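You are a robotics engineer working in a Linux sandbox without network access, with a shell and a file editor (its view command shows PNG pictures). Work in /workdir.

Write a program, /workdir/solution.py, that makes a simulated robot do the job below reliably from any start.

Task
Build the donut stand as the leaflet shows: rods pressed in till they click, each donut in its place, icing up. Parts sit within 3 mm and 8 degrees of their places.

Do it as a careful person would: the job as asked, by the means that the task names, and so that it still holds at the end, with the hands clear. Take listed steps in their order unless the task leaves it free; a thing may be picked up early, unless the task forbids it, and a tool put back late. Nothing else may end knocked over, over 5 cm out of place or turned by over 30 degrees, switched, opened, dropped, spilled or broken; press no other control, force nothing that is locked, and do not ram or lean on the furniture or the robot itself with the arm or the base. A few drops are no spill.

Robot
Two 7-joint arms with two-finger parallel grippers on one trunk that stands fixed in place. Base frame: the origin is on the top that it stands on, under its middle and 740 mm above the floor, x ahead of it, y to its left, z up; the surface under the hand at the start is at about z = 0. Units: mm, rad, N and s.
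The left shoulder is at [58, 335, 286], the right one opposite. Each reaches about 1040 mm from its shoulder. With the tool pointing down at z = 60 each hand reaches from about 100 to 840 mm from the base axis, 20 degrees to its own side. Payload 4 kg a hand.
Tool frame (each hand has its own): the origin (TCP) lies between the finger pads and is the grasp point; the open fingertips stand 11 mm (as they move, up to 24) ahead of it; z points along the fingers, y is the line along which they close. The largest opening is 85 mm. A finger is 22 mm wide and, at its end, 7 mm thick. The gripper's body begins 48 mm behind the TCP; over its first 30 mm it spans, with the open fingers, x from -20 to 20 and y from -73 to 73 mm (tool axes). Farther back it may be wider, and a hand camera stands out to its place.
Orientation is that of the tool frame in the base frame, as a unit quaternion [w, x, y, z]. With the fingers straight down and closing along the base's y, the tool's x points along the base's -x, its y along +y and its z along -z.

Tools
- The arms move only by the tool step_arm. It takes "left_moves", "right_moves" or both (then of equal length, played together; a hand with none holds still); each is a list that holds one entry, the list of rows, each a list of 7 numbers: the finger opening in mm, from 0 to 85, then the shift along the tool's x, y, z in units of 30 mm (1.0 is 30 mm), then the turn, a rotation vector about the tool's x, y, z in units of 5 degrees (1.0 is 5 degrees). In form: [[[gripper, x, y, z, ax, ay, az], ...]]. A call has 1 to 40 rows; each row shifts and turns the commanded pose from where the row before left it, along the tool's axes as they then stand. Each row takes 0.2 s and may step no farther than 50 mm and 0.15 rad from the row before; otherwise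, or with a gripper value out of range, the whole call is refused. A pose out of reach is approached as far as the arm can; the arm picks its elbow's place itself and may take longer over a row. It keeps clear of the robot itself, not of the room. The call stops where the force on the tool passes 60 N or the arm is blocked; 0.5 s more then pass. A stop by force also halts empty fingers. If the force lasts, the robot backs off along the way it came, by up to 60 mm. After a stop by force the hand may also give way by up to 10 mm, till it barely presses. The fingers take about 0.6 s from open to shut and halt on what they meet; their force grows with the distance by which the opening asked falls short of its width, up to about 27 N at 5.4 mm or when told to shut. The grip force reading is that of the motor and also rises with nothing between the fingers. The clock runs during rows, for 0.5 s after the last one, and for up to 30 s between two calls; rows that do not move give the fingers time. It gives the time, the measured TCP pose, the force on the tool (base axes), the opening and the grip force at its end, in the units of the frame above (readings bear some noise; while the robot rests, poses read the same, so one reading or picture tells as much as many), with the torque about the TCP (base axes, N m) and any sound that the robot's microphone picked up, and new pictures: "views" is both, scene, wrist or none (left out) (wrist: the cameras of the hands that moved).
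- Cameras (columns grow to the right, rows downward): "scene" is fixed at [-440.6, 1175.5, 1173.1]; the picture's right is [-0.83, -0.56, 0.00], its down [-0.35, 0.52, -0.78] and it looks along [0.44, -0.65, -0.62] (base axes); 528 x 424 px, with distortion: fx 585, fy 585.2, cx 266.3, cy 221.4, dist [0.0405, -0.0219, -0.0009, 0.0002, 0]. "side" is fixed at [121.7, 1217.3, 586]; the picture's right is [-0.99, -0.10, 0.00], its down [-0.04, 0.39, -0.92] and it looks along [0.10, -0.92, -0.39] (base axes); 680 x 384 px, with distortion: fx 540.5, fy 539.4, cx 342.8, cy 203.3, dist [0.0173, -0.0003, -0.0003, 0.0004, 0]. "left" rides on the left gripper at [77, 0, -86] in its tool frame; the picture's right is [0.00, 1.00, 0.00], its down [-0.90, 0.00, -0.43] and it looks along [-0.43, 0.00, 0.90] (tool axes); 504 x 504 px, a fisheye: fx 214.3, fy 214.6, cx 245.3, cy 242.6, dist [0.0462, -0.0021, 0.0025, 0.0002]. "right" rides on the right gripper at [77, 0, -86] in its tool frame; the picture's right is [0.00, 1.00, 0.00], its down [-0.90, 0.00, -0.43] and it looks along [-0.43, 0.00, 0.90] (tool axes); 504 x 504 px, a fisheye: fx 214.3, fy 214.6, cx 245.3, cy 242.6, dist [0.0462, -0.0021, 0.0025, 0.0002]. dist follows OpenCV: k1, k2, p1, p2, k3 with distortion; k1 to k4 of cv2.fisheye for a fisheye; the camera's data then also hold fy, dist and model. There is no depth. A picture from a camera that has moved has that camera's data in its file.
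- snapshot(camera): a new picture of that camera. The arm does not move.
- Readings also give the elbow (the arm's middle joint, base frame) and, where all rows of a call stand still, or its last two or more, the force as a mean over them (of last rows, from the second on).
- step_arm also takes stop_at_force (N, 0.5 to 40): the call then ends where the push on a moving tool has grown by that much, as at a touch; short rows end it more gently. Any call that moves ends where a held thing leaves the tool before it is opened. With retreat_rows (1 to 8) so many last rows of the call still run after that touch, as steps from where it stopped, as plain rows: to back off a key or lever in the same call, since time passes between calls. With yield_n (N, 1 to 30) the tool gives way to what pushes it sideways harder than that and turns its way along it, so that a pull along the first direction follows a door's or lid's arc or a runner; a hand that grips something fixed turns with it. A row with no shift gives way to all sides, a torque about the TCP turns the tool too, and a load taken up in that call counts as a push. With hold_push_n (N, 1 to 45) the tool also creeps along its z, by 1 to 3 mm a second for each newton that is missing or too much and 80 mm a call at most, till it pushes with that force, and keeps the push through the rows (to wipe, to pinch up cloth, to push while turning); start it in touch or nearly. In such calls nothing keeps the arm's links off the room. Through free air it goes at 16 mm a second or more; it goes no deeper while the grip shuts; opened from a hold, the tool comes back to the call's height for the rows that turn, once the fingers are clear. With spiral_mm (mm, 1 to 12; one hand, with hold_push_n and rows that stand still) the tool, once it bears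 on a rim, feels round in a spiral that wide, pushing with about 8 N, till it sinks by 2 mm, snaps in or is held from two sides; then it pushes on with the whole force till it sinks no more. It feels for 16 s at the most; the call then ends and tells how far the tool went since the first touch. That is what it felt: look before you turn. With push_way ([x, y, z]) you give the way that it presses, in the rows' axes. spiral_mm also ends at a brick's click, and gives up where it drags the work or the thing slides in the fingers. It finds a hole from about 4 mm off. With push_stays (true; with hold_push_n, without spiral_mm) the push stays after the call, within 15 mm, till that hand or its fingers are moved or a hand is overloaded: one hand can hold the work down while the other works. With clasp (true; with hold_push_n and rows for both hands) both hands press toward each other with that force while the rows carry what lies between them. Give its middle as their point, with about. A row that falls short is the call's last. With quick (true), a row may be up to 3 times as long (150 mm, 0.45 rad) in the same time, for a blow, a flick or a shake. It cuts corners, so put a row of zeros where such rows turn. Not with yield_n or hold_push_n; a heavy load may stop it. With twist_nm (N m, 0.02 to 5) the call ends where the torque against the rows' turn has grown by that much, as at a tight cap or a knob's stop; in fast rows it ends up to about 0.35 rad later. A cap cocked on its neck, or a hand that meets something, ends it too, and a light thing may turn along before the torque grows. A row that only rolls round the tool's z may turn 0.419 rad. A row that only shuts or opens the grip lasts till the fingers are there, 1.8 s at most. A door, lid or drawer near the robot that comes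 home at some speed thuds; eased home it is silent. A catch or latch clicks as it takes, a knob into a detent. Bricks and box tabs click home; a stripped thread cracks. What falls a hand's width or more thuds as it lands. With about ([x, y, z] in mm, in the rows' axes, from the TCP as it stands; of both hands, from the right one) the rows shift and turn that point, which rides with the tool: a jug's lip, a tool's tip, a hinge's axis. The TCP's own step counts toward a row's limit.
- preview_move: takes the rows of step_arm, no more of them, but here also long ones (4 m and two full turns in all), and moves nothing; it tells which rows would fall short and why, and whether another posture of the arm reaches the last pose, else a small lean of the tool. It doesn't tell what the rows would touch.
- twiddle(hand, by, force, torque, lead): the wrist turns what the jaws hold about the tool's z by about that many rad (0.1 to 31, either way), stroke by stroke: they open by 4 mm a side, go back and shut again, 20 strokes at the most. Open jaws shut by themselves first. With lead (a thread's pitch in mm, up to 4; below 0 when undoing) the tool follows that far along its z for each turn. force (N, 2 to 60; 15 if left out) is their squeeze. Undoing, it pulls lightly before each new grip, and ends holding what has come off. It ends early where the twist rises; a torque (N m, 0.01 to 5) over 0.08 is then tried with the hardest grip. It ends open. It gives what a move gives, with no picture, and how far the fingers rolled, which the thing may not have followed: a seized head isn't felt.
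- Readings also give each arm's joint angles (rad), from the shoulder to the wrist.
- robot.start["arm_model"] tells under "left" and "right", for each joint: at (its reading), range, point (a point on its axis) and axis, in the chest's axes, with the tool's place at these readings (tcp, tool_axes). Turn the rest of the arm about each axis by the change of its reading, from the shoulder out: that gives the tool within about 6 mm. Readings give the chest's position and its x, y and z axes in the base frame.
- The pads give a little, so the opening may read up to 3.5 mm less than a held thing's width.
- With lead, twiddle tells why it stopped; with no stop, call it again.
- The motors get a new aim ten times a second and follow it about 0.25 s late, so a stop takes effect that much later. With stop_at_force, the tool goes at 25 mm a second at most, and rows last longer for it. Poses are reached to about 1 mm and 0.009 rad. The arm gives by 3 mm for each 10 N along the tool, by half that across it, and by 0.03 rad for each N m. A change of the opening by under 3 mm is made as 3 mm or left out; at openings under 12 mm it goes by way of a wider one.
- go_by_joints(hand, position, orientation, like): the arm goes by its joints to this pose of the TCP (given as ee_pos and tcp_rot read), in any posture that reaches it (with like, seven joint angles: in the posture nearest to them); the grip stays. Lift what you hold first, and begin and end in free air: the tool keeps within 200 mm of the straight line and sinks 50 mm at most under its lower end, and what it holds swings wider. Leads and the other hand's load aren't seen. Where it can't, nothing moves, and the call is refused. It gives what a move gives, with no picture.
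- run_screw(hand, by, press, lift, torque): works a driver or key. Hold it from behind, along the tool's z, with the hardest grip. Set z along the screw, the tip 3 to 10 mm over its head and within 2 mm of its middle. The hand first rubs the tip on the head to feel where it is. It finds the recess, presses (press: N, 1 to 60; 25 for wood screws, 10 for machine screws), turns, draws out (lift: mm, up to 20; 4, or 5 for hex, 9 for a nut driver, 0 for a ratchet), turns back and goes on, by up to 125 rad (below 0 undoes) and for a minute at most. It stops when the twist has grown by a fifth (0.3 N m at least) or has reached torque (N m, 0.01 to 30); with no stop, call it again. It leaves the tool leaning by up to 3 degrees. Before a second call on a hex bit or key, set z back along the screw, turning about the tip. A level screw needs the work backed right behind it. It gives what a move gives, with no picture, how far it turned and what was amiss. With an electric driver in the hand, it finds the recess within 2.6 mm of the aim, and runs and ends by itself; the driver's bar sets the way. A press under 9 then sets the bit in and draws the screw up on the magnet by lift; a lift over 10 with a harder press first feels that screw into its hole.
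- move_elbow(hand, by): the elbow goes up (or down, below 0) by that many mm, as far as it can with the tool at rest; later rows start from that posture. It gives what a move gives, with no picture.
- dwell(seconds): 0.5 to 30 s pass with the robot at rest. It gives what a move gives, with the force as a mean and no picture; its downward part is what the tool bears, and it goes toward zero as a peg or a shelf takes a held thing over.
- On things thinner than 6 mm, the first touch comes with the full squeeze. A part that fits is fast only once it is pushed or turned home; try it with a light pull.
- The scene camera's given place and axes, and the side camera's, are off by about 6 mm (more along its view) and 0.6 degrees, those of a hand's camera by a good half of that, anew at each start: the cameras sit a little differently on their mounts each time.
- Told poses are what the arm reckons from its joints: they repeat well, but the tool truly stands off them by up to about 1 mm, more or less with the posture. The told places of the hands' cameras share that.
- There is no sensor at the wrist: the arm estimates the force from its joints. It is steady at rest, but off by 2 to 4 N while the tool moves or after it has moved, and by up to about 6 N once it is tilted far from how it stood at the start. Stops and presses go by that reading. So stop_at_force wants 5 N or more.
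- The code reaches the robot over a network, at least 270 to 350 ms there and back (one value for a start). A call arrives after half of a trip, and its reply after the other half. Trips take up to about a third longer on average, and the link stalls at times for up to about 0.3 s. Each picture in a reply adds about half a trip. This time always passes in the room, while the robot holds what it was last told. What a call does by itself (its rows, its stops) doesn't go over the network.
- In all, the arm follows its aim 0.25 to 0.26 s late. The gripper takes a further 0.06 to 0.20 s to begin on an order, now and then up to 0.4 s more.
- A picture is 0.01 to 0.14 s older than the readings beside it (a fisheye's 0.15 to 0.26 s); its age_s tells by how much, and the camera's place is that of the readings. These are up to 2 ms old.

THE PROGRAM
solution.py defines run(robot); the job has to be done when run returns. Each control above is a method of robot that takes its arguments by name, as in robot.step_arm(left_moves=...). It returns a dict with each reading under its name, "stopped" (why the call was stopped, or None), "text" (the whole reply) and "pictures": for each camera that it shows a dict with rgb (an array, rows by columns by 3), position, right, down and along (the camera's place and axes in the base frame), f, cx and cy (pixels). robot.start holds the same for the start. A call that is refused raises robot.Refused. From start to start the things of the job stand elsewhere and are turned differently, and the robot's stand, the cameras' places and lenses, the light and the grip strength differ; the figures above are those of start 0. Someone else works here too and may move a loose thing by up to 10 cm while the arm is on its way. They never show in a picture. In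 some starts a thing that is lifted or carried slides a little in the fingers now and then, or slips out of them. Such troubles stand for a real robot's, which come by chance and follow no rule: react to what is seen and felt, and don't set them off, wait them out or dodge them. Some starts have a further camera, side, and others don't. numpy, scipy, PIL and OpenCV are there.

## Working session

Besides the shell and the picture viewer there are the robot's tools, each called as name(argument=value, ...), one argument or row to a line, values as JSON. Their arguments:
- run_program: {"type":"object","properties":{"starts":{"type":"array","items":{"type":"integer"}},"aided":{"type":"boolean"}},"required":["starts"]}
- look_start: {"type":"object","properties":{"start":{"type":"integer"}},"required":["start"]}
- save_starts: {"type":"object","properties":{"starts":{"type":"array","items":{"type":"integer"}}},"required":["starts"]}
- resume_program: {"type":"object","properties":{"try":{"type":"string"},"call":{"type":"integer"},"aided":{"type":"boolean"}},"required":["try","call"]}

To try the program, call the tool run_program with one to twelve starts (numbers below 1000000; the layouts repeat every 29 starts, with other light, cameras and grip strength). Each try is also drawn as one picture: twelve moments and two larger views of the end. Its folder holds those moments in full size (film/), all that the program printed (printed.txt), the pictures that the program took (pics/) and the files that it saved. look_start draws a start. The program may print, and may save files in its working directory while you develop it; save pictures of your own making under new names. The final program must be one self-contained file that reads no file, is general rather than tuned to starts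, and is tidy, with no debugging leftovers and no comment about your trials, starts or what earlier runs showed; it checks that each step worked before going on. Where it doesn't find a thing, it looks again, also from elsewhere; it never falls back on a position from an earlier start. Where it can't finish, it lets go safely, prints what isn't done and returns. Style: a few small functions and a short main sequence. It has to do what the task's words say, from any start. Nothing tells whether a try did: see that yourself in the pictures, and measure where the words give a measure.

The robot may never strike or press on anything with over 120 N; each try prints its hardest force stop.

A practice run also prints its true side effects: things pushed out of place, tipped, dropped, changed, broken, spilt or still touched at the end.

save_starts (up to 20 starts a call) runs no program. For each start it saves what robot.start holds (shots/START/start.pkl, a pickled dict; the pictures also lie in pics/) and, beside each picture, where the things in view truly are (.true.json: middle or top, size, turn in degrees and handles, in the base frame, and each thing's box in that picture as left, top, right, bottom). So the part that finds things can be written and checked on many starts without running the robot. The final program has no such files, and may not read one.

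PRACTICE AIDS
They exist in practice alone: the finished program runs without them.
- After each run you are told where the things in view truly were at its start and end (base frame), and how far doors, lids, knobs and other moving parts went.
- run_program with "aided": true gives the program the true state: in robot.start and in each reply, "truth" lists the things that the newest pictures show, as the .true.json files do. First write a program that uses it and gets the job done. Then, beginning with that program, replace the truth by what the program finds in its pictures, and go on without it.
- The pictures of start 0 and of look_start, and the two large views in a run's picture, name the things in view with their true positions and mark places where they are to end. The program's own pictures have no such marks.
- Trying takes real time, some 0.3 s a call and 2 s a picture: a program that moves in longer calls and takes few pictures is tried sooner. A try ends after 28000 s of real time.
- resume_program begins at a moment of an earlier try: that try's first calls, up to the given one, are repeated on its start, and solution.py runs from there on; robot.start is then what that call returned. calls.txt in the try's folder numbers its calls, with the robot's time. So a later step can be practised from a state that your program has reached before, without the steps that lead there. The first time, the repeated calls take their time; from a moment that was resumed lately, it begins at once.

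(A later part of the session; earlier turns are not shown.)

```bash
cd /workdir && cat src/p4*.py src/p5_*.py src/p5b*.py
```

```text
# ---------------------------------------------------------------- finding things by colour

# log red/green, log blue/green, least and most brightness
COLOURS = {
    'strawberry': (0.5, 0.13, 90, 300), 'vanilla': (0.06, -0.12, 110, 300), 'chocolate': (0.41, -0.21, 40, 190),
    'dough': (0.36, -0.53, 90, 300), 'disc': (0.23, -0.38, 105, 300), 'rack': (0.2, -0.14, 35, 135),
    'rose': (0.88, 0.08, 40, 300), 'horseshoe': (-0.48, -0.34, 35, 300), 'trophy': (-0.25, 0.49, 40, 300),
}


def field(x0, x1, y0, y1, pitch=6):
    xs, ys = (np.linspace(a, b, int((b - a) / pitch) + 1) for a, b in ((x0, x1), (y0, y1)))
    return np.array([(x, y, 0) for x in xs for y in ys])


def border(x0, x1, y0, y1, pitch=6):
    points = field(x0, x1, y0, y1, pitch)
    return points[np.isin(points[:, 0], (x0, x1)) | np.isin(points[:, 1], (y0, y1))]


def likeness(rgb, name, light=1.0):
    """How much each pixel looks like the named thing in such light, 0 to 1; glare may have paled its colour."""
    *hue, least, most = COLOURS[name]
    logs, bright, hue = np.log(rgb + 3), rgb.max(-1), np.array(hue)
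    colour = logs[..., ::2] - logs[..., 1:2]
    depth = np.clip(colour @ hue / (hue @ hue), np.interp(bright, [225, 265], [1, 0.65]), 1.3)
    off = np.linalg.norm(colour - depth[..., None] * hue, axis=-1) / (0.055 + 0.13 * np.linalg.norm(hue))
    return np.clip(1.6 - off, 0, 1) * np.clip(np.minimum(bright / light - least, most - bright) / 20, 0, 1)


def search(picture, layers, marks, middle, reach, yaws=(0,), cell=3.0):
    """Scores a pattern of marks (points, layer, weight) at all places; gives places, scores and yaws."""
    half = int(max(np.linalg.norm(points, axis=1).max() for points, _, _ in marks) / cell) + 2
    places, rgb, seen = picture.plan(middle, (round(reach / cell) + half) * cell, cell)
    maps = np.dstack(layers(rgb, seen)).astype(np.float32)
    scores = []
    for yaw in yaws:
        kernel = np.zeros((2 * half + 1, 2 * half + 1, maps.shape[2]), np.float32)
        for points, layer, weight in marks:
            x, y, _ = (spin(yaw).apply(points) / cell + half).round().astype(int).T
            np.add.at(kernel, (y, x, layer), weight / len(points))
        scores.append(cv2.matchTemplate(maps, kernel, cv2.TM_CCORR))
    places = places[half:-half, half:-half]
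    on_bench = (places[..., 0] > 40) & (places[..., 0] < 500)
    return places, np.max(scores, 0) * on_bench, np.array(yaws)[np.argmax(scores, 0)]


def best_frame(places, scores, yaws):
    best = np.unravel_index(scores.argmax(), scores.shape)
    return scores[best], np.array([*places[best][:2], yaws[best]], float)


def spot_base(picture, middle, reach, yaws=range(0, 360, 3)):
    """A white slab with three dark bushes and a dark slot; gives a score and its frame."""
    bushes = np.vstack([circle(3, 6) + [*bush, 0] for bush in BUSHES.values()])
    marks = [(field(-135, 135, -35, 55, 15), 0, 0.5), (border(-138, 138, -62, 61), 0, 1.0),
             (border(-153, 153, -76, 76), 0, -0.6), (field(-34, 34, -54, -48, 3), 0, -0.5), (bushes, 0, -0.4)]
    return best_frame(*search(picture, lambda rgb, seen: [np.where(seen, np.minimum(rgb[..., 2] / 210, 1), 0.6)],
                              marks, np.array([*middle[:2], BASE_TOP]), reach, yaws))


def spot_rack(picture, middle, reach, yaws=range(0, 360, 4)):
    """A dark wooden board, at first with three oak discs across it; gives a score and its frame."""
    discs = np.vstack([circle(16, 10) + [x, 0, 0] for x in (-75, 0, 75)])
    marks = [(field(-95, 95, -130, 78, 15), 0, 0.5), (border(-98, 98, -134, 81), 0, 0.5),
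             (border(-112, 112, -148, 95), 0, -0.5), (discs, 1, 0.5)]
    return best_frame(*search(picture, lambda rgb, seen: [likeness(rgb, 'rack') * seen, likeness(rgb, 'disc') * seen],
                              marks, np.array([*middle[:2], RACK_TOP + 3]), reach, yaws))


def spot_rings(picture, name, middle, reach):
    """The discs, or donuts of one icing, whose tops lie at the middle's height; gives scores and places."""
    def scored(light):
        return search(picture, lambda rgb, seen: [np.where(seen, likeness(cv2.medianBlur(rgb, 5), name, light), 0.2)],
                      marks, middle, reach, cell=1.5)

    body = np.vstack([circle(radius, 36) for radius in (11, 15, 19, 22, 24)])
    marks = [(body, 0, 1.0), (np.vstack([circle(30, 36), circle(34, 36)]), 0, -1.0), (circle(1.5, 4), 0, -0.25)]
    (places, *_), maps, _ = zip(*(scored(light) for light in (1, 0.6, 0.35)))
    scores = cv2.GaussianBlur(np.max(maps, 0), (0, 0), 1)
    peaks = (scores == cv2.dilate(scores, np.ones((35, 35)))) & (scores > 0.3)
    return sorted(zip(scores[peaks], places[peaks]), key=lambda found: -found[0])


def brass(rgb):
    return np.clip(2 * np.log((rgb[..., 0] + rgb[..., 1] + 10) / (2 * rgb[..., 2] + 10)) - 0.8, 0, 1)


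def spot_rod_top(picture, top):
    """The top of a standing rod, which may glare; gives a score and its place."""
    def layers(rgb, seen):
        return [np.where(seen, np.maximum(brass(rgb), np.clip((rgb[..., 1] - 215) / 30, 0, 0.8)), 0.2)]

    tip, out = circle(1, 16)[circle(1, 16)[:, 0] > 0], top - picture.pose()[0]
    sides = np.vstack([field(-16, 0, y, y, 1) for y in (-5.5, 5.5)])
    marks = [(field(-16, 0, -2.5, 2.5, 1), 0, 0.65), (sides, 0, -0.65), (2.5 * tip, 0, 0.35), (5.5 * tip, 0, -0.35)]
    score, frame = best_frame(*search(picture, layers, marks, top, 22, bearing_of(out) + np.arange(-30, 31, 10), 0.7))
    return score, np.array([*frame[:2], top[2]]) + unit(out * [1, 1, 0])


# ---------------------------------------------------------------- measuring things by their edges


def round_edge(centre, radius, count=24):
    """An edge as rows of a point, its outward way and its way along."""
    out = circle(1, count)
    return np.stack([centre + radius * out, out, np.cross(UP, out)], 1)


def straight_edge(start, end, out, pitch=4):
    start, end = np.array(start, float), np.array(end, float)
    points = np.linspace(start, end, int(np.linalg.norm(end - start) / pitch) + 3)[1:-1]
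    return np.stack(np.broadcast_arrays(points, np.array(out, float), unit(end - start)), 1)


def square_edge(x0, x1, y0, y1, z, pitch=4):
    return np.vstack([straight_edge((x0, y, z), (x1, y, z), (0, s, 0), pitch) for y, s in ((y0, -1), (y1, 1))] +
                     [straight_edge((x, y0, z), (x, y1, z), (s, 0, 0), pitch) for x, s in ((x0, -1), (x1, 1))])


def placed(edge, pose):
    """The edge moved to a pose: x, y, yaw and a rise."""
    moved = edge @ spin(pose[2]).as_matrix().T
    moved[:, 0] += [pose[0], pose[1], pose[3]]
    return moved


def faces_camera(edge, pose, picture):
    """For each point of a slab's top edge, whether the side face under it is turned to the camera."""
    moved = placed(edge, pose)
    return ((picture.pose()[0] - moved[:, 0]) * moved[:, 1]).sum(1) > 0


def outline(part, picture):
    """The edge of a round part as the camera sees it, in the part's own frame."""
    edge = round_edge([0, 0, 0], 1, 48)
    out = edge[:, 1]
    sight = part.foot + part.width / 2 * out + min(part.height, 22) / 2 * UP - picture.pose()[0]
    normal = unit(out - UP * (out * sight).sum(1, keepdims=True) / sight[:, 2:])
    if part.kind == 'donut':
        bulge = np.array([10.5, 10.5, 13])
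        edge[:, 0] = 16 * out + 13 * UP + unit(normal * bulge) * bulge
    elif part.kind == 'rod':
        edge[:, 0] = 3.3 * out
    else:
        edge[:, 0] = part.width / 2 * out + UP * min(part.height, 22) * (normal[:, 2:] > 0)
    edge[:, 1] = normal
    return edge[normal[:, 2] < 0] if part.kind == 'rod' else edge


def trace(picture, edge, reach, rise):
    """Finds the edge in the picture, up to reach pixels across it: pixels, normals, and which are sound.

    Across it, outward, the colours weighted by rise grow; with no rise any change of colour counts."""
    pixels = picture.project(edge[:, 0])
    normals = unit(picture.project(edge[:, 0] + 0.1 * edge[:, 2]) - pixels)[:, ::-1] * [1, -1]
    normals *= np.sign(((picture.project(edge[:, 0] + 0.1 * edge[:, 1]) - pixels) * normals).sum(1))[:, None]
    steps = np.arange(-reach - 1, reach + 1.1, 0.5)
    rgb, seen = picture.read(pixels[:, None] + steps[:, None] * normals[:, None])
    change = rgb[:, 4:] - rgb[:, :-4]
    change = np.linalg.norm(change, axis=2) / 1.7 if rise is None else change @ rise
    best = change[:, 1:-1].argmax(1) + 1
    before, peak, after = (change[np.arange(len(best)), best + k] for k in (-1, 0, 1))
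    offset = steps[best + 2] + 0.25 * (before - after) / np.minimum(before - 2 * peak + after, -1e-6)
    sound = (peak > 14) & (peak >= before) & (peak >= after)
    return pixels + offset[:, None] * normals, normals, sound & seen.all(1), seen.all(1)


def misfit(picture, edge, traced, mounting=None):
    pixels, normals, sound, _ = traced
    return ((picture.project(edge[sound, 0], mounting) - pixels[sound]) * normals[sound]).sum(1)


def fit(picture, edges, guess, leeway, reaches=(5, 3, 2)):
    """Fits a thing's edges (edge, rise, weight) from a guessed pose that may be off by about leeway.

    Gives the pose and the share of the edge in view that was found."""
    guess, leeway = np.array(guess, float), np.array(leeway, float)
    pose, edges = guess, [edge for edge in edges if len(edge[0])]
    for reach in reaches:
        traces = [trace(picture, placed(edge, pose), reach, rise) for edge, rise, _ in edges]

        def errors(shift):
            return [misfit(picture, placed(edge, guess + shift * leeway), traced) * weight
                    for (edge, _, weight), traced in zip(edges, traces)]

        shift = least_squares(lambda s: np.concatenate([*errors(s), 0.5 * s]), (pose - guess) / leeway,
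                              loss='soft_l1' if reach > 2 else 'cauchy', f_scale=0.5, x_scale=1 / leeway).x
        pose = guess + shift * leeway
    found = sum((abs(error) < 0.9 * weight).sum() for error, (_, _, weight) in zip(errors(shift), edges))
    return pose, found / max(sum(traced[3].sum() for traced in traces), 0.2 * sum(len(e[0]) for e in edges))


BRASS_EDGE = np.vstack([square_edge(-38.7, 38.7, SLOT[1] - 6.7, SLOT[1] + 6.7, BASE_TOP, 3)] +
                       [round_edge([*bush, BASE_TOP], 8.3) for bush in BUSHES.values()])
BASE_EDGE = square_edge(-144.2, 144.2, -66.85, 66.85, BASE_TOP, 6)
RACK_EDGE = square_edge(-104.3, 104.3, -138.7, 89.2, RACK_TOP)
RED, GREEN, BLUE = np.eye(3)


def fit_base(picture, guess):
    far_edge = BASE_EDGE[~faces_camera(BASE_EDGE, guess, picture)]
    edges = [(BRASS_EDGE, BLUE, 1), (far_edge, -(RED + GREEN + BLUE) / 3, 0.7)]
    return fit(picture, edges, guess, [2, 2, 0.5, 1], (4, 2))


def fit_rack(picture, guess):
    edge = RACK_EDGE.copy()
    edge[faces_camera(edge, guess, picture), 0, 2] = 0
    return fit(picture, [(edge, BLUE, 1)], guess, [4, 4, 2, 0.5], (7, 4, 2))


def locate(picture, frame, fit_slab, spot_slab):
    """A slab's frame and the share of its edge that was found; if much is missed, it is sought round about."""
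    pose, share = fit_slab(picture, [*frame, 0])
    if share < 0.85:
        rough = spot_slab(picture, frame, 110, frame[2] + np.arange(-30, 31, 3))[1]
        shifts = itertools.product((0, -9, 9), (0, -9, 9), (0, -4, 4))
        best, most = max((fit_slab(picture, [*(start + shift), 0]) for shift in shifts for start in (frame, rough)),
                         key=lambda found: found[1])
        if most > max(0.6, share + 0.1):
            pose, share = fit_slab(picture, [*best[:3], 0])
    return pose[:3], share


def calibrate(pictures, frames):
    """The camera's mounting error and the base's frame, from views of the base's brass from several sides."""
    traces = [trace(p, placed(BRASS_EDGE, pose), 2, BLUE) for p, pose in zip(pictures, frames)]

    def errors(x):
        mounting, frame, slips = x[:6], x[6:9], x[9:].reshape(-1, 4)
        views = [misfit(picture, placed(BRASS_EDGE, np.append(frame, 0) + slip * [1, 1, 0.15, 1]), traced, mounting)
                 for picture, traced, slip in zip(pictures, traces, slips)]
        return np.concatenate([*views, 1.0 * x[9:], 0.15 * mounting[:3], 1.0 * mounting[3:]])

    start = np.concatenate([np.zeros(6), frames[0][:3], np.zeros(4 * len(pictures))])
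    start = least_squares(errors, start).x
    x = least_squares(errors, start, loss='soft_l1', f_scale=0.5).x
    return x[:6], x[6:9]


# ---------------------------------------------------------------- finding a fallen part in any pose

# a ring inside each figure's edge: half width, half height, rise over the cap's middle, and an inner ring's scale
FIGURES = {'rose': (16, 16, 34, 0.55), 'trophy': (17, 10, 42, 0.5), 'horseshoe': (17, 18, 31, 0.82)}


def looks(picture, name, rgb):
    """How much colours look like the part's body, like its print, and like its white card."""
    if not KIT[name][3]:
        return [np.max([likeness(rgb, other, 0.5) for other in KIT if KIT[other][0] == KIT[name][0]], 0)]
    logs, bright = np.log(rgb + 3), rgb[..., 0] / picture.bench_grey
    red, yellow = logs[..., 0] - logs[..., 1], logs[..., 1] - logs[..., 2]
    card = np.clip(2.5 - 14 * np.ptp(logs, axis=-1), 0, 1) * np.clip(4 * (bright - 1), 0, 1)
    if KIT[name][0] == 'rod':
        return [np.clip((yellow - 0.12) / 0.6, 0, 1)]
    if name == 'sign':
        slate = np.clip(6 * (0.8 - bright), 0, 1) * np.clip(2.5 - 16 * abs(red + 0.03), 0, 1)
        return slate, np.clip(8 * yellow, 0, 1) * (abs(red) < 0.1), card
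    cap = likeness(rgb, name)
    return cap, cap if name == 'rose' else np.clip(5 * yellow - 0.4, 0, 1) * (red > 0), card


def spot_strays(pictures, earlier, name, near):
    """Places that look like the part and did not in the earlier pictures, the likeliest first."""
    def scored(picture):
        return search(picture, lambda rgb, seen: [np.where(seen, looks(picture, name, rgb)[0], 0.2)],
                      [(body, 0, 1), (around, 0, -0.8)], near * [1, 1, 0] + 14 * UP, 330, yaws)

    kind, half = KIT[name][0], KIT[name][2] / 2 - 2
    body, around, yaws = {'finial': (circle(5), circle(24), [0]),
                          'sign': (field(-30, 30, -6, 6, 3), border(-46, 46, -34, 34), range(0, 180, 10)),
                          'rod': (field(-half, half, 0, 0), field(-half, half, -10, 10, 20), range(0, 180, 2))
                          }.get(kind, (circle(13), circle(38), [0]))
    places = scored(pictures[0])[0]
    now, before = (np.max([scored(picture)[1] for picture in group], 0) for group in (pictures, earlier))
    news = cv2.GaussianBlur(now - 0.8 * cv2.dilate(before, np.ones((13, 13))).clip(0.2) + 0.16, (0, 0), 1)
    scores = news - np.linalg.norm(places[..., :2] - near[:2], axis=-1) / 700
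    peaks = (scores == cv2.dilate(scores, np.ones((31, 31)))) & (news > 0.2)
    return places[peaks][np.argsort(-scores[peaks])]


def showing(picture, name, places, turns, points):
    """The looks of points on the part, for each of its poses."""
    rgb, seen = picture.read(picture.project(places[:, None] + points @ turns.inv().as_matrix()))
    return np.where(seen, looks(picture, name, rgb), 0.3)


def upright(points):
    return points[:, [0, 2, 1]]


def sight_lines(picture, places, turns):
    """In a part's own axes, for each of its poses: the way to the camera, and ways all round across it."""
    sight, ring = turns.inv().apply(unit(picture.pose()[0] - places))[:, None], circle(1, 16)
    across = unit(np.cross(sight, UP))
    return sight, ring[:, :1] * across + ring[:, 1:2] * np.cross(sight, across)


def ring_scores(picture, name, places, turns):
    """How well the outline of a disc or donut shows, for each pose of its middle; in doubt, it lies flat."""
    out = sight_lines(picture, places, turns)[1]
    level = unit(out * [1, 1, 0])
    rim = 28 * level + 5.5 * np.sign(out * UP) if name == 'disc' else 14 * level + 13 * out
    shown = showing(picture, name, places, turns, np.hstack([0.6 * rim, rim - 3 * out, rim + 3 * out]))[0]
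    return shown @ np.repeat([0.4, 0.6, -0.7], 16) / 16 - 0.5 + 0.2 * abs(turns.apply(UP)[:, 2])


def finial_scores(picture, name, places, turns):
    """How well the cap and the figure show, each by its area in view, for each pose of the cap's middle."""
    see, ring = functools.partial(showing, picture, name, places, turns), circle(1, 16)
    (width, height, rise, hole), lean = FIGURES[name], Rot.from_euler('x', -FIGURE_LEAN, degrees=True)
    middle, front = lean.apply([0, -4.9, rise]), lean.apply([0, -1, 0])
    sight, out = sight_lines(picture, places, turns)
    rim = 11.5 * unit(out * [1, 1, 0]) + 11 * np.sign(out * UP)
    points = np.hstack([0.4 * rim, 0.8 * rim, rim + 2.5 * out])
    crossing = points - middle - sight * ((points - middle) @ front / (sight @ front))[..., None]
    bare = np.hypot(crossing[..., 0] / (width + 5), crossing[..., 2] / (height + 5)) > 1
    cap = ((see(points)[0] * np.repeat([0.7, 0.7, -0.7], 16) - np.repeat([0.2, 0.2, 0], 16)) * bare).sum(1) / 16
    inner, beside = (see(middle + lean.apply(upright(points))).mean(-1) for points in (
        np.vstack([ring, hole * ring]) * [width, height, 0], ring[ring[:, 1] > -0.6] * [width + 10, height + 10, 0]))
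    (_, ink, card), facing = inner - beside, sight[:, 0] @ front
    stance = np.interp(turns.apply(UP)[:, 2], [-0.7, -0.4, 0.8, 0.95], [-1, 0, 0, 0.1])  # it can't stand on its figure
    return cap + abs(facing) * (1.6 * ink * (facing > 0) + 0.8 * card - 0.2) + stance


def rod_scores(picture, name, places, turns):
    """How well a brass bar of the rod's length shows, for each pose of its middle."""
    def see(alongs, asides):
        points = np.array(list(itertools.product(alongs, asides)))
        return showing(picture, name, places, turns, points[:, :1] * UP + points[:, 1:] * across)[0].mean(-1)

    across = unit(np.cross(turns.inv().apply(picture.pose()[0] - places), UP))[:, None]
    stations = np.linspace(-1, 1, 15) * (KIT[name][2] / 2 - 2)
    ends = see(stations[[0, -1]], (-2, 2)) - see(stations[[0, -1]] + [-6, 6], (-2, 2))
    return see(stations, (-2.5, 0, 2.5)) - see(stations, (-6, 6)) + 0.15 * ends - 0.35


def sign_scores(picture, name, places, turns):
    """How well the plate and the letters in its upper half show, for each pose of its middle."""
    blank, edge, beside, letters = (showing(picture, name, places, turns, upright(points)).mean(-1) for points in (
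        field(-30, 30, -12, -1, 5), border(-34, 34, -16, 16, 5), border(-41, 41, -23, 23, 8), field(-26, 26, 4, 11, 3)))
    return 0.4 * blank[0] + 0.6 * edge[0] - 0.6 * beside[0] + 0.5 * letters[1] - 0.5


def climb(pictures, name, near, reach, climbers=80, tries=25):
    """The pose that shows best in the pictures, by climbing from many; gives its score, place and turn."""
    def score():
        return np.mean([scores_in(picture, name, places, turns) for picture in pictures], 0)

    scores_in = {'rod': rod_scores, 'finial': finial_scores, 'sign': sign_scores}.get(KIT[name][0], ring_scores)
    dice = np.random.default_rng(0)
    places, turns = near + dice.normal(0, reach, (20000, 3)), Rot.random(20000, dice)
    best = np.argsort(-score())[:climbers]
    for spread in (5, 4, 3, 2, 1.5, 1, 0.5):
        steps = dice.normal(0, spread, (climbers * tries, 6)) * (np.arange(climbers * tries) % tries > 0)[:, None]
        places = places[best.repeat(tries)] + steps[:, :3] * min(1, reach / 5)
        turns = turns[best.repeat(tries)] * Rot.from_rotvec(steps[:, 3:] / 18)
        scores = score()
        best = scores.reshape(climbers, tries).argmax(1) + tries * np.arange(climbers)
    return scores.max(), places[scores.argmax()], turns[scores.argmax()]
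```

```bash
cd /workdir && cat src/p6*.py src/p7*.py
```

```text
# ---------------------------------------------------------------- choosing how to take and set a part

ROBOT_BLOCKS = [(0, 0, 0, 0, 0, 58, 80), (-20, 0, 0, 95, 34, 0, 110), (-100, 0, 0, 100, 0, 25, 2000),
                (60, 330, 0, 0, 0, 56, 400), (60, -330, 0, 0, 0, 56, 400)]
ALL_ROUND = tuple(range(0, 360, 20))
FINIAL_PITCHES = (0, -12, 12, -24, 24, -34)


@dataclass
class Grasp:
    """A way to hold a part. The offset leads from its foot to the TCP, with x along the camera's heading."""
    pitch: float
    offset: np.ndarray
    width: float
    slack: float
    headings: tuple = ALL_ROUND
    cost: float = 0.0
    twist: float = 0.0

    @property
    def turn(self):
        return attitude(0, self.pitch) * spin(self.twist)

    @property
    def opening(self):
        return min(85, self.width + self.slack)

    def headings_at(self, part):
        return self.headings if not part.lying else (0, 180) if part.kind == 'rod' else (0,)

    def pose(self, part, heading):
        """The TCP and the tool's turn at the part; for a lying rod, heading 180 makes the other end its foot."""
        if part.lying and heading:
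            part, heading = Part(part.name, part.along(1), part.yaw + 180, -part.axis), 0
        return part.foot + part.axes(heading).apply(self.offset), part.axes(heading) * self.turn


@dataclass
class Approach:
    """A vertical way down to a part or its place: from top by clear to low."""
    cost: float
    heading: float
    turn: Rot
    top: np.ndarray
    clear: np.ndarray
    low: np.ndarray

    def reached_by(self, arm):
        """Brings the hand to clear, if it can go on from there."""
        return arm.jump(self.top, self.turn, [self.clear, self.low]) and arm.move(self.clear)

    def leave(self, arm):
        """Takes the hand straight up, and on to the top."""
        arm.move(np.array([*arm.aim[:2], self.clear[2]]))
        arm.move(self.top)


def tip_offset(pitch, width, above, along=0.0):
    """The offset that brings the pads' lowest corners so far above the part's foot."""
    lean = np.radians(abs(pitch))
    return np.array([along - pitch / 7, 0, above + fingertip(width) * np.cos(lean) + 11 * np.sin(lean)])


def lying_grasp(part, pitch, spot, cost):
    """A hold at a spot along the part, the pads' corners just off the ground; at pitch 90 the hand points down."""
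    corner = attitude(0, pitch).apply([-11 * np.sign(90 - pitch), 0, fingertip(part.width)])
    headings = (90, 270) if part.kind == 'sign' else ALL_ROUND
    return Grasp(pitch, [HALF_THICKNESS[part.kind] - 1.5, 0, spot] - corner, part.width, 14, headings, cost)


def lying_grasps(part):
    """With the flatter ones, a finial or the sign can also be stood up."""
    if part.kind == 'rod':
        return [lying_grasp(part, p, spot, (90 - p) / 30 + abs(spot - part.height / 2) / 40)
                for p in (90, 75, 60, 45) for spot in range(50, part.height - 20, 13)]
    if part.kind == 'finial':
        spots = (45, 18), (55, 18), (35, 18), (70, 18), (90, 11), (110, 4), (125, 4), (90, 20), (90, 2)
        return [lying_grasp(part, p, spot, k / 6) for k, (p, spot) in enumerate(spots)]
    spots = (40, 33), (35, 33), *itertools.product((50, 70, 90, 110, 130), (8, 18, 29))
    return [lying_grasp(part, p, spot, abs(spot - 18) / 30) for p, spot in spots] + [
        Grasp(90, np.array([1.5 - fingertip(part.height), aside, part.height / 2]), part.height, 14, (), twist=twist)
        for aside in (0, -20, 20) for twist in (90, 270)]


def end_grasp(rod, depth):
    """A hold in line with a rod, with so much of it between the fingers."""
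    return Grasp(0, (rod.height - depth + fingertip(rod.width)) * UP, rod.width, 30)


def grasps(part):
    if part.lying:
        return lying_grasps(part)
    if part.kind == 'rod':
        return [Grasp(p, part.height * UP - attitude(0, p).apply([-0.6 * p, 0, -43]), 8, 30, cost=abs(p) / 20)
                for p in (0, -10, 10, -20, 20)]
    if part.kind == 'finial' and part.axis[2] < 1:
        return [Grasp(p, tip_offset(p, 3, 48), 3, 34, (0, 180), abs(p) / 50) for p in FINIAL_PITCHES]
    if part.kind == 'finial':
        return [Grasp(p, tip_offset(p, 23, 4), 23, 14, (askew, 180 + askew), abs(p) / 50 + abs(askew) / 60)
                for p in FINIAL_PITCHES for askew in (0, -12, 12, -22, 22)]
    if part.kind == 'sign':
        faces = [Grasp(p, tip_offset(p, 6, 25, -np.sign(p) * end), 6, 10, (0, 180))
                 for p, end in ((14, 29), (20, 29), (20, 22), (26, 22), (32, 15), (35, 18)) for p in (p, -p)]
        return faces + [Grasp(p, tip_offset(p, 72, 26), 72, 13, (90, 270)) for p in (12, 20, 30, 36, -30, -38)]
    costs = {-48: 0, -42: 0.2} if part.name == 'dough' else {-36: 0, -28: 0.1, 0: 0.2, -15: 0.3}
    return [Grasp(p, tip_offset(p, part.width, 2 if part.kind == 'disc' else 3), part.width, 13, cost=cost)
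            for p, cost in costs.items()]


def gap_at(point, turn, opening, blocks, free_to=0.0):
    """How far the hand stays from the blocks and from the leaflet that leans at the back, behind free_to."""
    points = point + turn.apply(hull(opening))
    if points[hull(opening)[:, 2] < -40, 2].min() < TRAY_TOP + 3:
        return 0
    leaflet = 0.85 * (max(435, free_to) + 0.6 * points[:, 2] - points[:, 0])
    return min(clearance(points, blocks), leaflet[points[:, 2] < 275].min(initial=100))


def approach(side, part, grasp, heading, blocks):
    """The approach to the part from a heading, or None where the arm or the hand has no room."""
    low, turn = grasp.pose(part, heading)
    tops = [(apart(block, low), block[6]) for block in blocks if block[6] < 300] + [(0, part.along(1)[2])]
    clear = low + UP * max(60, max(top for distance, top in tops if distance < 130) + 15 - part.foot[2])
    top = aloft(side, clear, turn, max(160, *(top for _, top in tops)) + 60 + grasp.offset[2])
    room = best_posture(side, [top, clear, low], turn)[1]
    other_arm = (85, -480 * SIGN[side], 0, 10, 150, 75, 2000)
    free_to = max(part.foot[0], part.along(1)[0]) + min(part.width / 2, 27)
    feeling = low + 3 * part.lying * UP
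    gap = gap_at(feeling, turn, grasp.opening, [*blocks, other_arm], free_to) if room > -0.04 else 0
    cost = 6 / (max(gap, 0) + 1) + 0.15 / (max(room, 0) + 0.1) + 8 * part.lying * abs(turn.apply([0, 1, 0])[2])
    return Approach(cost, heading, turn, top, clear, low) if gap > 1.5 else None


def let_go_early(goal, grasp, rod):
    """How far above its place a ring must be let go, so that the rod does not reach the hand."""
    points = grasp.offset + grasp.turn.apply(hull(grasp.width))
    roof = points[np.hypot(points[:, 0], points[:, 1]) < 8, 2].min(initial=500)
    return max(0.0, rod.foot[2] + rod.height + 6 - roof - goal.foot[2])


def setting(bench, side, part, goal, grasp):
    """The approaches to a part's goal; with one that was taken lying, the hand may come low over the slabs."""
    blocks = bench.blocks(part if part.home else None) + (bench.slabs() if part.lying else [])
    early = let_go_early(goal, grasp, pile[0]) if goal.is_ring and (pile := bench.pile(goal.foot)) else 0
    raised = Part(goal.name, goal.foot + early * UP, goal.yaw, goal.axis)
    ways = [way for heading in grasp.headings_at(goal) if (way := approach(side, raised, grasp, heading, blocks))]
    for way in ways:
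        way.cost += early / 25
    return ways


def turning_cost(part, taken, set_down):
    """Finials must keep their front; the sign reads the same from both sides."""
    return 0 if taken == set_down or part.lying else {'finial': np.inf, 'sign': 3}.get(part.kind, 0)


# ---------------------------------------------------------------- the bench


class Bench:
    """What is known of the bench: the base, the rack, the loose parts and those that are built in."""

    def __init__(self, robot):
        self.arms = {side: Arm(robot, side) for side in SIGN}
        self.base = self.rack = self.busy = self.mishap = None
        self.loose, self.built, self.fences, self.tray, self.settled, self.first_pictures = [], [], [], [], [], []
        self.setbacks = collections.Counter()

    @property
    def load(self):
        return self.arms[self.busy].load

    def use(self, side):
        """Gives the arm, with the other out of its way."""
        if self.busy != side:
            self.arms[OTHER[side]].park()
        self.busy = side
        return self.arms[side]

    def is_complete(self):
        return len(self.loose) + len(self.built) == len(STEPS)

    def rings(self, settled):
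        """The loose discs and donuts that are known to lie flat and icing up, or the others."""
        return [part for part in self.loose if part.is_ring
                and settled == (part.name != 'dough' and any(apart(part.foot, spot) < 10 for spot in self.settled))]

    def parts_but(self, name):
        """The parts that might be taken for this one; a rod may lie on top of others."""
        return [part for part in self.loose + self.built
                if part.name != name and (KIT[name][0] != 'rod' or part.kind == 'rod')]

    def update(self, part):
        """Notes where a loose part, of which there is only one, is now."""
        self.loose = [other for other in self.loose if other.name != part.name] + [part]

    def slabs(self):
        x, y, _ = at(self.rack, [0, -25, 0])
        return [(*self.base, 144, 67, 0, BASE_TOP), (x, y, self.rack[2], 104, 114, 0, RACK_TOP)]

    def blocks(self, without=None):
        """What the hand has to keep clear of as it goes for a part, leaving out that part and what it rests on."""
        parts = [part for part in self.loose + self.built if part is not without]
        ground = min(self.floor(without.along(share)) for share in (0.1, 0.5)) if without else np.inf
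        slabs = [slab for slab in self.slabs() if slab[6] > ground]
        pegs = [(x, y, 0, 0, 0, 3, z + 10) for x, y, z in at(self.rack, PEGS)] if without and without.lying else []
        fences = [fence for fence in self.fences if not without or clearance(without.foot[None], [fence]) > 30]
        return ROBOT_BLOCKS + fences + slabs + pegs + [block for part in parts for block in part.blocks()]

    def look(self, arm, without=None):
        """A picture in which what the parts hide is marked."""
        return arm.look().behind(part for part in self.loose + self.built if part is not without)

    def floor(self, place):
        """The height of what a part would lie on."""
        for frame, edge in ((self.rack, RACK_EDGE), (self.base, BASE_EDGE)):
            local, corners = within(frame, place), edge[:, 0]
            if (local > corners.min(0))[:2].all() and (local < corners.max(0))[:2].all():
                return corners[0, 2]
        return TRAY_TOP if not self.tray or min(apart(place, spot) for spot in self.tray) < 62 else 0.0

    def in_rack(self, name):
        return Part(name, at(self.rack, KIT[name][3]), self.rack[2], racked=True)

    def pile(self, place):
        """What is built in at a place, from the rod on."""
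        return [part for part in self.built if apart(part.foot, place) < 10]

    def goal(self, name, place):
        """The part as it is to sit."""
        kind = KIT[name][0]
        foot = at(self.base, [*BUSHES.get(place, SLOT), SEAT if kind in ('rod', 'sign') else BASE_TOP])
        pile = self.pile(foot)
        if kind == 'finial':
            foot[2] = pile[0].foot[2] + pile[0].height - CAP_DEPTH
        elif kind in ('disc', 'donut'):
            foot[2] += sum(part.height for part in pile[1:])
        return Part(name, foot, self.base[2])

    def measure(self, which, picture, least=0.0):
        """Measures the base or the rack anew, with what stands on it; tells whether it was found.

        A shift of less than the least is put down to the picture."""
        old, in_rack = getattr(self, which), [part for part in self.loose if part.racked]
        riders, *ways = (self.built, fit_base, spot_base) if which == 'base' else (in_rack, fit_rack, spot_rack)
        frame, share = locate(picture, old, *ways)
        note(which, frame - old, share)
        if share > 0.45 and apart(frame, old) >= least:
            for part in riders:
                part.foot, part.yaw = at(frame, within(old, part.foot)), part.yaw + frame[2] - old[2]
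            setattr(self, which, frame)
        return share > 0.45


def calibration_views(bench, side):
    """Poses above the base from well spread headings, as pairs of a high and a low point."""
    middle, chosen = at(bench.base, [0, 0, BASE_TOP]), []
    for pitch, count in ((0, 3), (-30, 2)):
        views = []
        for yaw in range(0, 360, 15):
            turn = attitude(yaw, pitch)
            low = aloft(side, middle - turn.apply([50, 0, 110]), turn, 0)
            high = aloft(side, low, turn, 250)
            if (turn.inv().apply(middle - low)[0] > 20 and best_posture(side, [high, low], turn)[1] > 0.1
                    and min(gap_at(p, turn, 85, bench.blocks()) for p in (low, (low + high) / 2)) > 20):
                views.append((yaw, turn, high, low))
        chosen += max(itertools.combinations(views, min(count, len(views))), key=lambda group: min(
            (abs((a[0] - b[0] + 180) % 360 - 180) for a, b in itertools.combinations(group, 2)), default=0))
    return chosen


def calibrate_arm(bench, side):
    arm, pictures, poses = bench.use(side), [], []
    for _, turn, high, low in calibration_views(bench, side):
        if not (arm.swing(high, turn, [low]) and arm.reaches([low])):
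            continue
        for point in ([high, low] if not pictures else [low]):
            arm.move(point)
            picture = arm.look()
            frame = spot_base(picture, bench.base, 120)[1]
            pose, share = fit(picture, [(BRASS_EDGE, BLUE, 1)], [*frame, 0], [4, 4, 2, 4])
            if share > 0.6:
                pictures.append(picture)
                poses.append(pose)
        arm.move(high)
    if len(pictures) > 1:
        arm.mounting[:], bench.base = calibrate(pictures, poses)
    note('calibrated', side, len(pictures), arm.mounting, bench.base)


def look_over(bench, first=0):
    """Pictures of the whole bench from high above: each time round there are more, from other places."""
    pictures = []
    for x, shift in np.roll([(330, 0), (260, 150), (400, -150)], -first, 0):
        for side, y in (('right', -620), ('right', -200), ('left', 220)):
            arm = bench.use(side)
            if arm.jump(np.array([x, y + shift, 330.0]), attitude(180)):
                pictures.append(arm.look().behind(bench.built))
        yield pictures


def clearest(spot, pictures):
    return max((spot(p, [270, p.pose()[0][1]], 260) for p in pictures), key=lambda found: found[0])


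def find_rings(bench, pictures, name):
    """Where discs or donuts of a kind show, each with a rank that favours a view from right above."""
    floor, rise = (RACK_TOP, 11) if name == 'disc' else (TRAY_TOP, 21)
    for picture in pictures:
        camera = picture.pose()[0]
        for score, place in spot_rings(picture, name, np.array([270, camera[1], floor + rise]), 300):
            place = camera + (place - camera) * (bench.floor(place) + rise - camera[2]) / (place[2] - camera[2])
            if score > 0.47:
                yield score - apart(place, camera) / 1500, Part(name, place - rise * UP)


def take_stock(bench, pictures):
    """Finds the loose parts anew; tells whether all are there."""
    done = [part.name for part in bench.built]
    bench.loose = [bench.in_rack(name) for name, (*_, home) in KIT.items() if home and name not in done]
    names = 'disc' if done.count('disc') < 3 else 'dough', 'chocolate', 'strawberry', 'vanilla'
    found = [sighting for name in names for sighting in find_rings(bench, pictures, name)]
    for _, ring in sorted(found, key=lambda sighting: -sighting[0]):
        if (sum(part.name == ring.name for part in bench.loose + bench.built) < 3
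                and all(apart(ring.foot, part.foot) > 36 for part in bench.loose if part.is_ring)):
            bench.loose.append(ring)
    note('stock', bench.rack, len(bench.loose) + len(bench.built))
    return bench.is_complete()


def survey(bench):
    """Finds everything from high above and calibrates both cameras on the base."""
    for arm in bench.arms.values():
        arm.rise()
    for pictures in look_over(bench):
        (base_score, bench.base), (rack_score, bench.rack) = (clearest(s, pictures) for s in (spot_base, spot_rack))
        note('survey', base_score, rack_score)
        if take_stock(bench, pictures) and base_score > 0.5 and rack_score > 0.75:
            break
    if base_score < 0.4 or rack_score < 0.6:
        raise Trouble('the base or the rack is not to be seen')
    left = max(part.foot[1] for part in bench.loose)
    right = at(bench.rack, RACK_EDGE[:, 0])[:, 1].min()
    bench.fences = [(300, left + 295, 0, 500, 200, 0, 100), (300, right - 230, 0, 500, 200, 0, 70)]
    for side in SIGN:
        calibrate_arm(bench, side)
    bench.rack = clearest(spot_rack, pictures)[1]
    take_stock(bench, pictures)
    bench.tray = [part.foot for part in bench.loose if part.kind == 'donut']
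    bench.settled = [part.foot for part in bench.loose if part.is_ring]
    bench.first_pictures = [picture.behind(part for part in bench.loose if part.racked) for picture in pictures]
```

```bash
cd /workdir && cat src/p8*.py
```

```text
# ---------------------------------------------------------------- taking a part


@dataclass
class Load:
    """A part in a hand, and the heading from which it was taken; its foot lies at inside, in the tool frame."""
    arm: Arm
    part: Part
    grasp: Grasp
    heading: float
    inside: np.ndarray
    way: Approach = None

    def foot(self):
        return self.arm.point + self.arm.turn.apply(self.inside)

    def found_at(self, foot):
        self.inside = self.arm.turn.inv().apply(foot - self.arm.point)

    def bring(self, foot, stride=40, **feel):
        """Moves the foot to a point, from where the readings put it now."""
        return self.arm.move(self.arm.aim + foot - self.foot(), stride, **feel)

    def sightings(self):
        """Where a donut shows between the fingers."""
        if self.part.kind != 'donut':
            return []
        return [place for _, place in spot_rings(self.arm.look(), self.part.name, self.foot() + 21 * UP, 10)]

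    def is_there(self):
        """A donut is held so lightly that it may be seen where it is not felt."""
        return self.arm.holds() or bool(self.sightings())


def ways_to(bench, part, holds, blocks):
    """Ways to get the fingers to a part, as cost, side, part, grasp and approach; little room costs."""
    return [(way.cost + hold.cost + 0.5 * (side != bench.busy), side, part, hold, way)
            for side, hold in itertools.product(SIGN, holds) for heading in hold.headings_at(part)
            if (way := approach(side, part, hold, heading, blocks))]


def options(bench, goal):
    """Ways to a part that suits the goal, by which the hand also has room to set it there."""
    parts, found = [part for part in bench.loose if part.name == goal.name], []
    if parts and parts[0].lying and goal.kind == 'rod':
        return ways_to(bench, parts[0], grasps(parts[0]), bench.blocks(parts[0]))
    for side, grasp in itertools.product(SIGN, grasps(parts[0]) if parts else []):
        settings = setting(bench, side, parts[0], goal, grasp)
        cost = grasp.cost + 0.3 * (side != bench.busy) + 0.5 * bench.setbacks[goal.name, side, grasp.pitch]
        for part in parts if settings else []:
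            blocks, headings = bench.blocks(part), grasp.headings_at(part)
            for way in filter(None, (approach(side, part, grasp, heading, blocks) for heading in headings)):
                onward = min(s.cost + turning_cost(part, way.heading, s.heading) for s in settings)
                found.append((cost + way.cost + onward, side, part, grasp, way))
    return [choice for choice in found if choice[0] < np.inf]


def measure_lean(picture, rod):
    """A rod that has been handled may lean in its hole."""
    score, top = spot_rod_top(picture, rod.along(1))
    note('lean', score, top - rod.along(1))
    if score < 0.5 or apart(top, rod.foot) > rod.height / 6.5:
        raise Trouble('it does not stand where it was sought')
    if apart(top, rod.foot) > 3:
        pivot = rod.foot + 8 * UP
        rod.axis = unit(top - pivot)
        rod.foot = pivot - 8 * rod.axis


def measure_ring(picture, part, reach):
    """Where a disc or donut is, within reach of where it is thought to be."""
    found = spot_rings(picture, part.name, part.foot + UP * min(part.height, 21), reach)
    if not found:
        raise Trouble('it is not where it should be')
    guess = Part(part.name, np.array([*found[0][1][:2], part.foot[2]]))
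    pose, share = fit(picture, [(outline(guess, picture), None, 1)], [*guess.foot[:2], 0, guess.foot[2]],
                      [2, 2, 0.01, 0.3], (4, 2))
    note('ring', found[0][0], guess.foot - part.foot, pose[[0, 1, 3]] - part.foot, share)
    return np.array([*pose[:2], part.foot[2]]) if share > 0.4 else guess.foot


def reach_round(arm, part, grasp, low, up):
    """Lowers the open fingers round the part; beside one that lies they feel for the ground. Gives their place."""
    arm.move(low + 55 * up)
    arm.move(low + 40 * up)
    if not arm.move(arm.aim + low + 8 * part.lying * up - arm.point, 10, stop_at_force=7):
        if not part.is_ring or arm.point[2] > low[2] + 6:
            raise Trouble('the fingers met something')
        arm.move(arm.point + 2 * UP)  # the tray's rim
    if part.lying and not arm.sink(15):
        growth = (fingertip(grasp.opening) - fingertip(grasp.width)) * arm.facing.apply(UP)[2]
        low = arm.point + (1 + growth) * UP
        arm.move(low)
    return low


def shut_gently(arm):
    """Shuts on a donut no farther than it takes to feel it."""
    for opening in (49, 47.5, 46):
        arm.grip(opening + 9, opening + 6, opening + 3, opening)
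        felt = np.mean([arm.rest() for _ in range(4)])
        note('felt', opening, arm.width, felt)
        if felt > 0.7:
            break


def lift(load, way):
    """Takes the load up to the way's top; a rod that leans is righted first, so that it does not jam in its hole."""
    arm, part = load.arm, load.part
    if part.kind == 'rod' and not part.lying and part.axis[2] < 1:
        arm.glide(part.foot + 8 * (part.axis - UP) - way.turn.apply(load.inside), way.turn)
    low = arm.aim
    arm.move(low + 25 * UP, 8)
    if arm.force[2] < -6.5:
        arm.move(low, 8)
        arm.grip(load.grasp.opening)
        raise Trouble('something heavy hangs on it')
    arm.move(low + way.clear - way.low)
    arm.move(way.top)


def close_on(bench, arm, part, grasp, way, look=False):
    """Shuts the fingers on the part, if asked only after a look at it, and lifts it."""
    (low, turn), up = grasp.pose(part, way.heading), UP if part.lying else part.axis
    arm.face(turn)
    low = reach_round(arm, part, grasp, low, up)
    if look and apart(measure_ring(bench.look(arm, part), part, 15), part.foot) > 4:
        raise Trouble('it is not between the fingers')
    if part.kind == 'donut':
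        shut_gently(arm)
    else:
        arm.grip(max(0, grasp.width - 11) if part.lying else 0)  # the tips grow toward the ground as they shut
        arm.rest()
    note('grip', arm.width, arm.squeeze, arm.point - low)
    if not arm.holds() or not -12 < arm.width - grasp.width < 3:
        arm.grip(grasp.opening)
        raise Trouble('the fingers missed it')
    foot = low - (turn * grasp.turn.inv()).apply(grasp.offset)
    arm.load = Load(arm, part, grasp, way.heading, arm.turn.inv().apply(foot - arm.point) * [1, 0, 1])
    bench.loose.remove(part)
    lift(arm.load, way)


def go_over(bench, choices):
    """Brings an open hand over a part by the cheapest choice that the arm can do; gives arm, part, grasp and way."""
    for _, side, part, grasp, way in sorted(choices, key=lambda choice: choice[0])[:6]:
        note('take', part.name, side, grasp.pitch, grasp.width, way.heading, way.cost)
        arm = bench.use(side)
        arm.grip(grasp.opening)
        if way.reached_by(arm):
            return arm, part, grasp, way
    raise Trouble('it is not to be seen, or no hand has room at it')


def present(arm, inside, heading, pitch):
    """Takes a hand to its own side of the robot's front, to pass a level rod; gives where it is to go from there."""
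    aside = np.array([0.0, SIGN[arm.side], 0.0])
    turn = Rot.from_euler('x', -90 * aside[1], degrees=True) * attitude(heading, pitch)
    point = np.array([430.0, 0.0, 310.0]) - turn.apply(inside)
    if not arm.jump(point + 90 * aside, turn, [point - 70 * aside]):
        raise Trouble('the hands do not get together')
    return point


def change_hands(bench, grasp, inside):
    """The other hand shuts on the rod; then the first lets go and draws back."""
    rod, giver, taker = bench.load.part, bench.load.arm, bench.arms[OTHER[bench.busy]]
    taker.grip(0)
    taker.rest()
    note('passed', taker.width, taker.squeeze, taker.force, giver.force)
    if not taker.holds():
        raise Trouble('the other hand missed it')
    taker.load, bench.busy = Load(taker, bench.in_rack(rod.name), grasp, 0, inside), taker.side
    giver.grip(40)
    giver.move(giver.aim - 80 * giver.facing.apply(UP))
    taker.move(taker.aim + [0, 100 * SIGN[taker.side], 0])
    giver.park()
    taker.face(attitude(180))


def hand_over(bench):
    """Passes a rod to the other hand, which feels for its free end and takes it there, crosswise to the first."""
    load, giver, taker = bench.load, bench.load.arm, bench.arms[OTHER[bench.busy]]
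    giver.withdraw()
    taker.grip(0)
    out, ready = np.array([0.0, SIGN[taker.side], 0.0]), present(taker, 50 * UP, 180, 0)
    giver.move(present(giver, load.inside, out[1] * (-90 if load.grasp.pitch > 0 else 90), load.grasp.pitch))
    taker.move(ready)
    if taker.move(ready - 55 * out, CREEP, stop_at_force=TOUCH):
        raise Trouble('its end is not felt')
    pads = giver.point + giver.turn.apply([[x, 0, fingertip(8)] for x in (-11, 11)])
    touch, depth = taker.point, min(40, ((taker.point - pads) @ out).min() - fingertip(0) - 4)
    note('felt end', (touch - load.foot()) @ out - 24, depth)
    taker.move(touch + 4 * out)
    taker.grip(30)
    taker.move(touch - depth * out, 10, stop_at_force=TOUCH)
    grasp = end_grasp(load.part, (touch - taker.point) @ out)
    change_hands(bench, grasp, grasp.offset)


def turn_round(bench, rod):
    """Draws a rod out of its bush; the other hand takes it by the middle, and hands it back the other way round."""
    bench.update(rod)
    close_on(bench, *go_over(bench, ways_to(bench, rod, [end_grasp(rod, 28)], bench.blocks(rod))))
    load, taker, half = bench.load, bench.arms[OTHER[bench.busy]], rod.height / 2
    load.arm.withdraw()
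    taker.grip(36)
    ready = present(taker, 10 * UP, 90 * SIGN[taker.side], 90)
    load.arm.move(present(load.arm, load.inside - half * UP, 180, 0))
    taker.move(ready, 10, stop_at_force=TOUCH)
    change_hands(bench, Grasp(-90, np.array([-10, 0, half]), 8, 30), np.array([-half, 0, 10]))
    hand_over(bench)


def take(bench, goal):
    """Picks up a part for a goal; a rod that lies is passed on, till a hand that can set it holds it by its end."""
    arm, part, grasp, way = go_over(bench, options(bench, goal))
    arm.move(way.low + 70 * UP)
    if part.is_ring:
        part.foot = measure_ring(bench.look(arm, part), part, 25)
    elif part.racked and not bench.measure('rack', bench.look(arm)):
        raise Trouble('the rack is not where it was')
    if part.kind == 'rod' and not part.lying and bench.setbacks[part.name]:
        measure_lean(arm.look(), part)
    close_on(bench, arm, part, grasp, way, look=part.is_ring)
    if part.kind == 'rod' and part.lying:
        hand_over(bench)
        if all(way.cost > 0.8 for way in setting(bench, bench.busy, bench.load.part, goal, bench.load.grasp)):
            hand_over(bench)


# ---------------------------------------------------------------- setting a part

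# where to try for a hole, in turn, with x along the hand's heading
TRIES = sorted(np.vstack([[0, 0, 0], field(-2.6, 2.6, -2.6, 2.6, 1.29)]), key=lambda p: np.hypot(p[0], 1.3 * p[1]))[:22]


def touch_down(load, spot):
    """Touches a rod down on a level spot, to learn how far it stands out of the fingers."""
    load.bring(spot + 28 * UP)
    if load.bring(spot - 10 * UP, CREEP, stop_at_force=TOUCH):
        raise Trouble('the rod does not touch down')
    note('touch', load.foot() - spot, load.arm.force)
    load.found_at(np.array([*load.foot()[:2], spot[2]]))
    load.bring(spot + 4 * UP)


def measure_foot(load):
    """Looks at a held rod's foot against the white base."""
    picture, (x, y, z) = load.arm.look(), load.foot()
    pose, share = fit(picture, [(outline(Part(load.part.name, load.foot()), picture), BLUE, 1)], [x, y, 0, z],
                      [2, 2, 0.01, 0.01], (4, 4, 2))
    note('foot', spin(-heading_of(load.arm.turn)).apply(pose[[0, 1, 3]] - [x, y, z]), share)
    if share > 0.5:
        load.found_at(pose[[0, 1, 3]])


def thread(load, mouth, depth, above=12):
    """Lowers the foot through the mouth; where it lands on the rim, lifts it and tries a little aside.

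    Tells whether it then came to bear on something, short of the depth."""
    arm = load.arm
    for offset in TRIES:
        spot = mouth + spin(heading_of(arm.facing)).apply(offset)
        load.bring(spot + above * UP)
        free = load.bring(spot - 5 * UP, CREEP, stop_at_force=TOUCH) and arm.sink(depth - 5)
        sunk = mouth[2] - load.foot()[2]
        note('tried', offset, spin(-heading_of(arm.facing)).apply(load.foot() - mouth), depth, arm.force)
        if free or sunk > 6:
            return not free
        above = 4 - sunk
        arm.move(arm.aim + 4 * UP)
    raise Trouble('it does not go in')


def release(load):
    load.arm.grip(load.grasp.opening)
    load.arm.move(load.arm.aim + 15 * UP, 8)


def set_rod(load, goal, mouth):
    """Presses it down till it clicks; if that takes much, it slides up in the fingers till the palm bears on it."""
    arm = load.arm
    touch_down(load, mouth + arm.facing.apply([0, 15, 0]))
    measure_foot(load)
    arm.clicks = 0
    thread(load, mouth, BASE_TOP - SEAT + 3, above=4)
    if not arm.clicks and load.foot()[2] > SEAT + 3.5:
        raise Trouble('it jams in the bush')
    with contextlib.suppress(Trouble):
        while not arm.clicks and arm.force[2] < 50 and arm.point[2] + 48 > goal.height:
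            arm.move(arm.aim - 3 * UP)
    note('pressed', arm.point, arm.force)
    arm.move(arm.point)


def set_ring(load, goal, mouth):
    """Leads it down its rod."""
    arm = load.arm
    ahead = spin(heading_of(arm.turn)).apply([1, 0, 0])
    for place in load.sightings()[:1]:
        note('sighted', (place - load.foot()) @ ahead)
        load.found_at(load.foot() + 0.5 * ((place - load.foot()) @ ahead) * ahead)
    level = (load.way.low - load.grasp.offset)[2] + (0.5 if goal.kind == 'disc' else 1.5)
    thread(load, mouth, mouth[2] - level)
    for _ in range(3):
        if load.foot()[2] > level + 4:
            note('bound', load.foot()[2] - level, arm.force)
            arm.sink(arm.aim[2] - arm.point[2] + load.foot()[2] - level)


def set_on(load, goal, mouth):
    """Lowers a finial onto its rod, or the sign into the slot, till it rests."""
    if not thread(load, mouth, mouth[2] - goal.foot[2] + 5):
        raise Trouble('it does not come to rest in its place')


def is_felt(bench, part):
    """Whether a pinch finds the sign, or a finial's flat figure, which it also turns true to the base."""
    flat = part.figure() if part.kind == 'finial' else part
    arm, _, pinch, way = go_over(bench, ways_to(bench, flat, grasps(flat), bench.blocks(part)))
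    if not arm.move(way.low, 10, stop_at_force=7):
        raise Trouble('the fingers met something')
    arm.grip(0)
    note('pinch', arm.width, arm.squeeze, arm.force)
    there = max(0.8, pinch.width - 4) < arm.width < pinch.width + 6
    arm.grip(pinch.opening)
    way.leave(arm)
    return there


def carry(bench, goal, grasp):
    """Brings the load above its goal; gives the way by which it is to go down."""
    load = bench.load
    ways = setting(bench, load.arm.side, load.part, goal, grasp)
    costs = [way.cost + turning_cost(load.part, load.heading, way.heading) for way in ways]
    for k in np.argsort(costs)[:5]:
        note('set', ways[k].heading, costs[k])
        load.way = ways[k]
        if costs[k] < np.inf and load.way.reached_by(load.arm):
            return load.way
    raise Trouble('its place is out of reach')


def build_in(bench, place):
    """Carries the load to its place, measures the base once more, and sets it there."""
    load, goal = bench.load, bench.goal(bench.load.part.name, place)
    level = max((part.along(1)[2] for part in bench.pile(goal.foot)), default=BASE_TOP)
    setter = set_ring if goal.is_ring else set_rod if goal.kind == 'rod' else set_on
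    try:
        carry(bench, goal, load.grasp)
        load.bring(np.array([*goal.foot[:2], level + (55 if level == BASE_TOP else 35)]))
        bench.measure('base', bench.look(load.arm).behind([Part(goal.name, load.foot(), goal.yaw)]))
        goal = bench.goal(goal.name, place)
        load.arm.face(load.grasp.pose(goal, load.way.heading)[1])
        setter(load, goal, np.array([*goal.foot[:2], level]))
    except Slipped:
        if goal.kind == 'rod' or apart(load.foot(), goal.foot) > 8:
            raise
        print(f'The {goal.name} slipped above its place.')
    release(load)
    check(bench, goal, load.arm, load.way)


def is_seen(picture, ring, below):
    """Whether a ring shows in its place; as white icing may glare, it is enough if it hides the ring below."""
    def shows(part):
        return bool(spot_rings(picture, part.name, part.foot + min(part.height, 21) * UP, 8))

    return shows(ring) or (ring.name == 'vanilla' and not shows(below))


def check(bench, part, arm, way):
    """Counts the part as built in, if a ring is then seen in its place, a rod has clicked, or the others are felt."""
    arm.move(np.array([*arm.aim[:2], way.clear[2]]))
    pile = bench.pile(part.foot)
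    bench.built.append(part)
    bench.measure('base', bench.look(arm), least=3)
    seen = part.is_ring and is_seen(arm.look(), part, pile[-1])
    way.leave(arm)
    if not (seen if part.is_ring else arm.clicks if part.kind == 'rod' else is_felt(bench, part)):
        bench.built.remove(part)
        raise Silent('it did not click') if part.kind == 'rod' else Trouble('it is not in its place')
```

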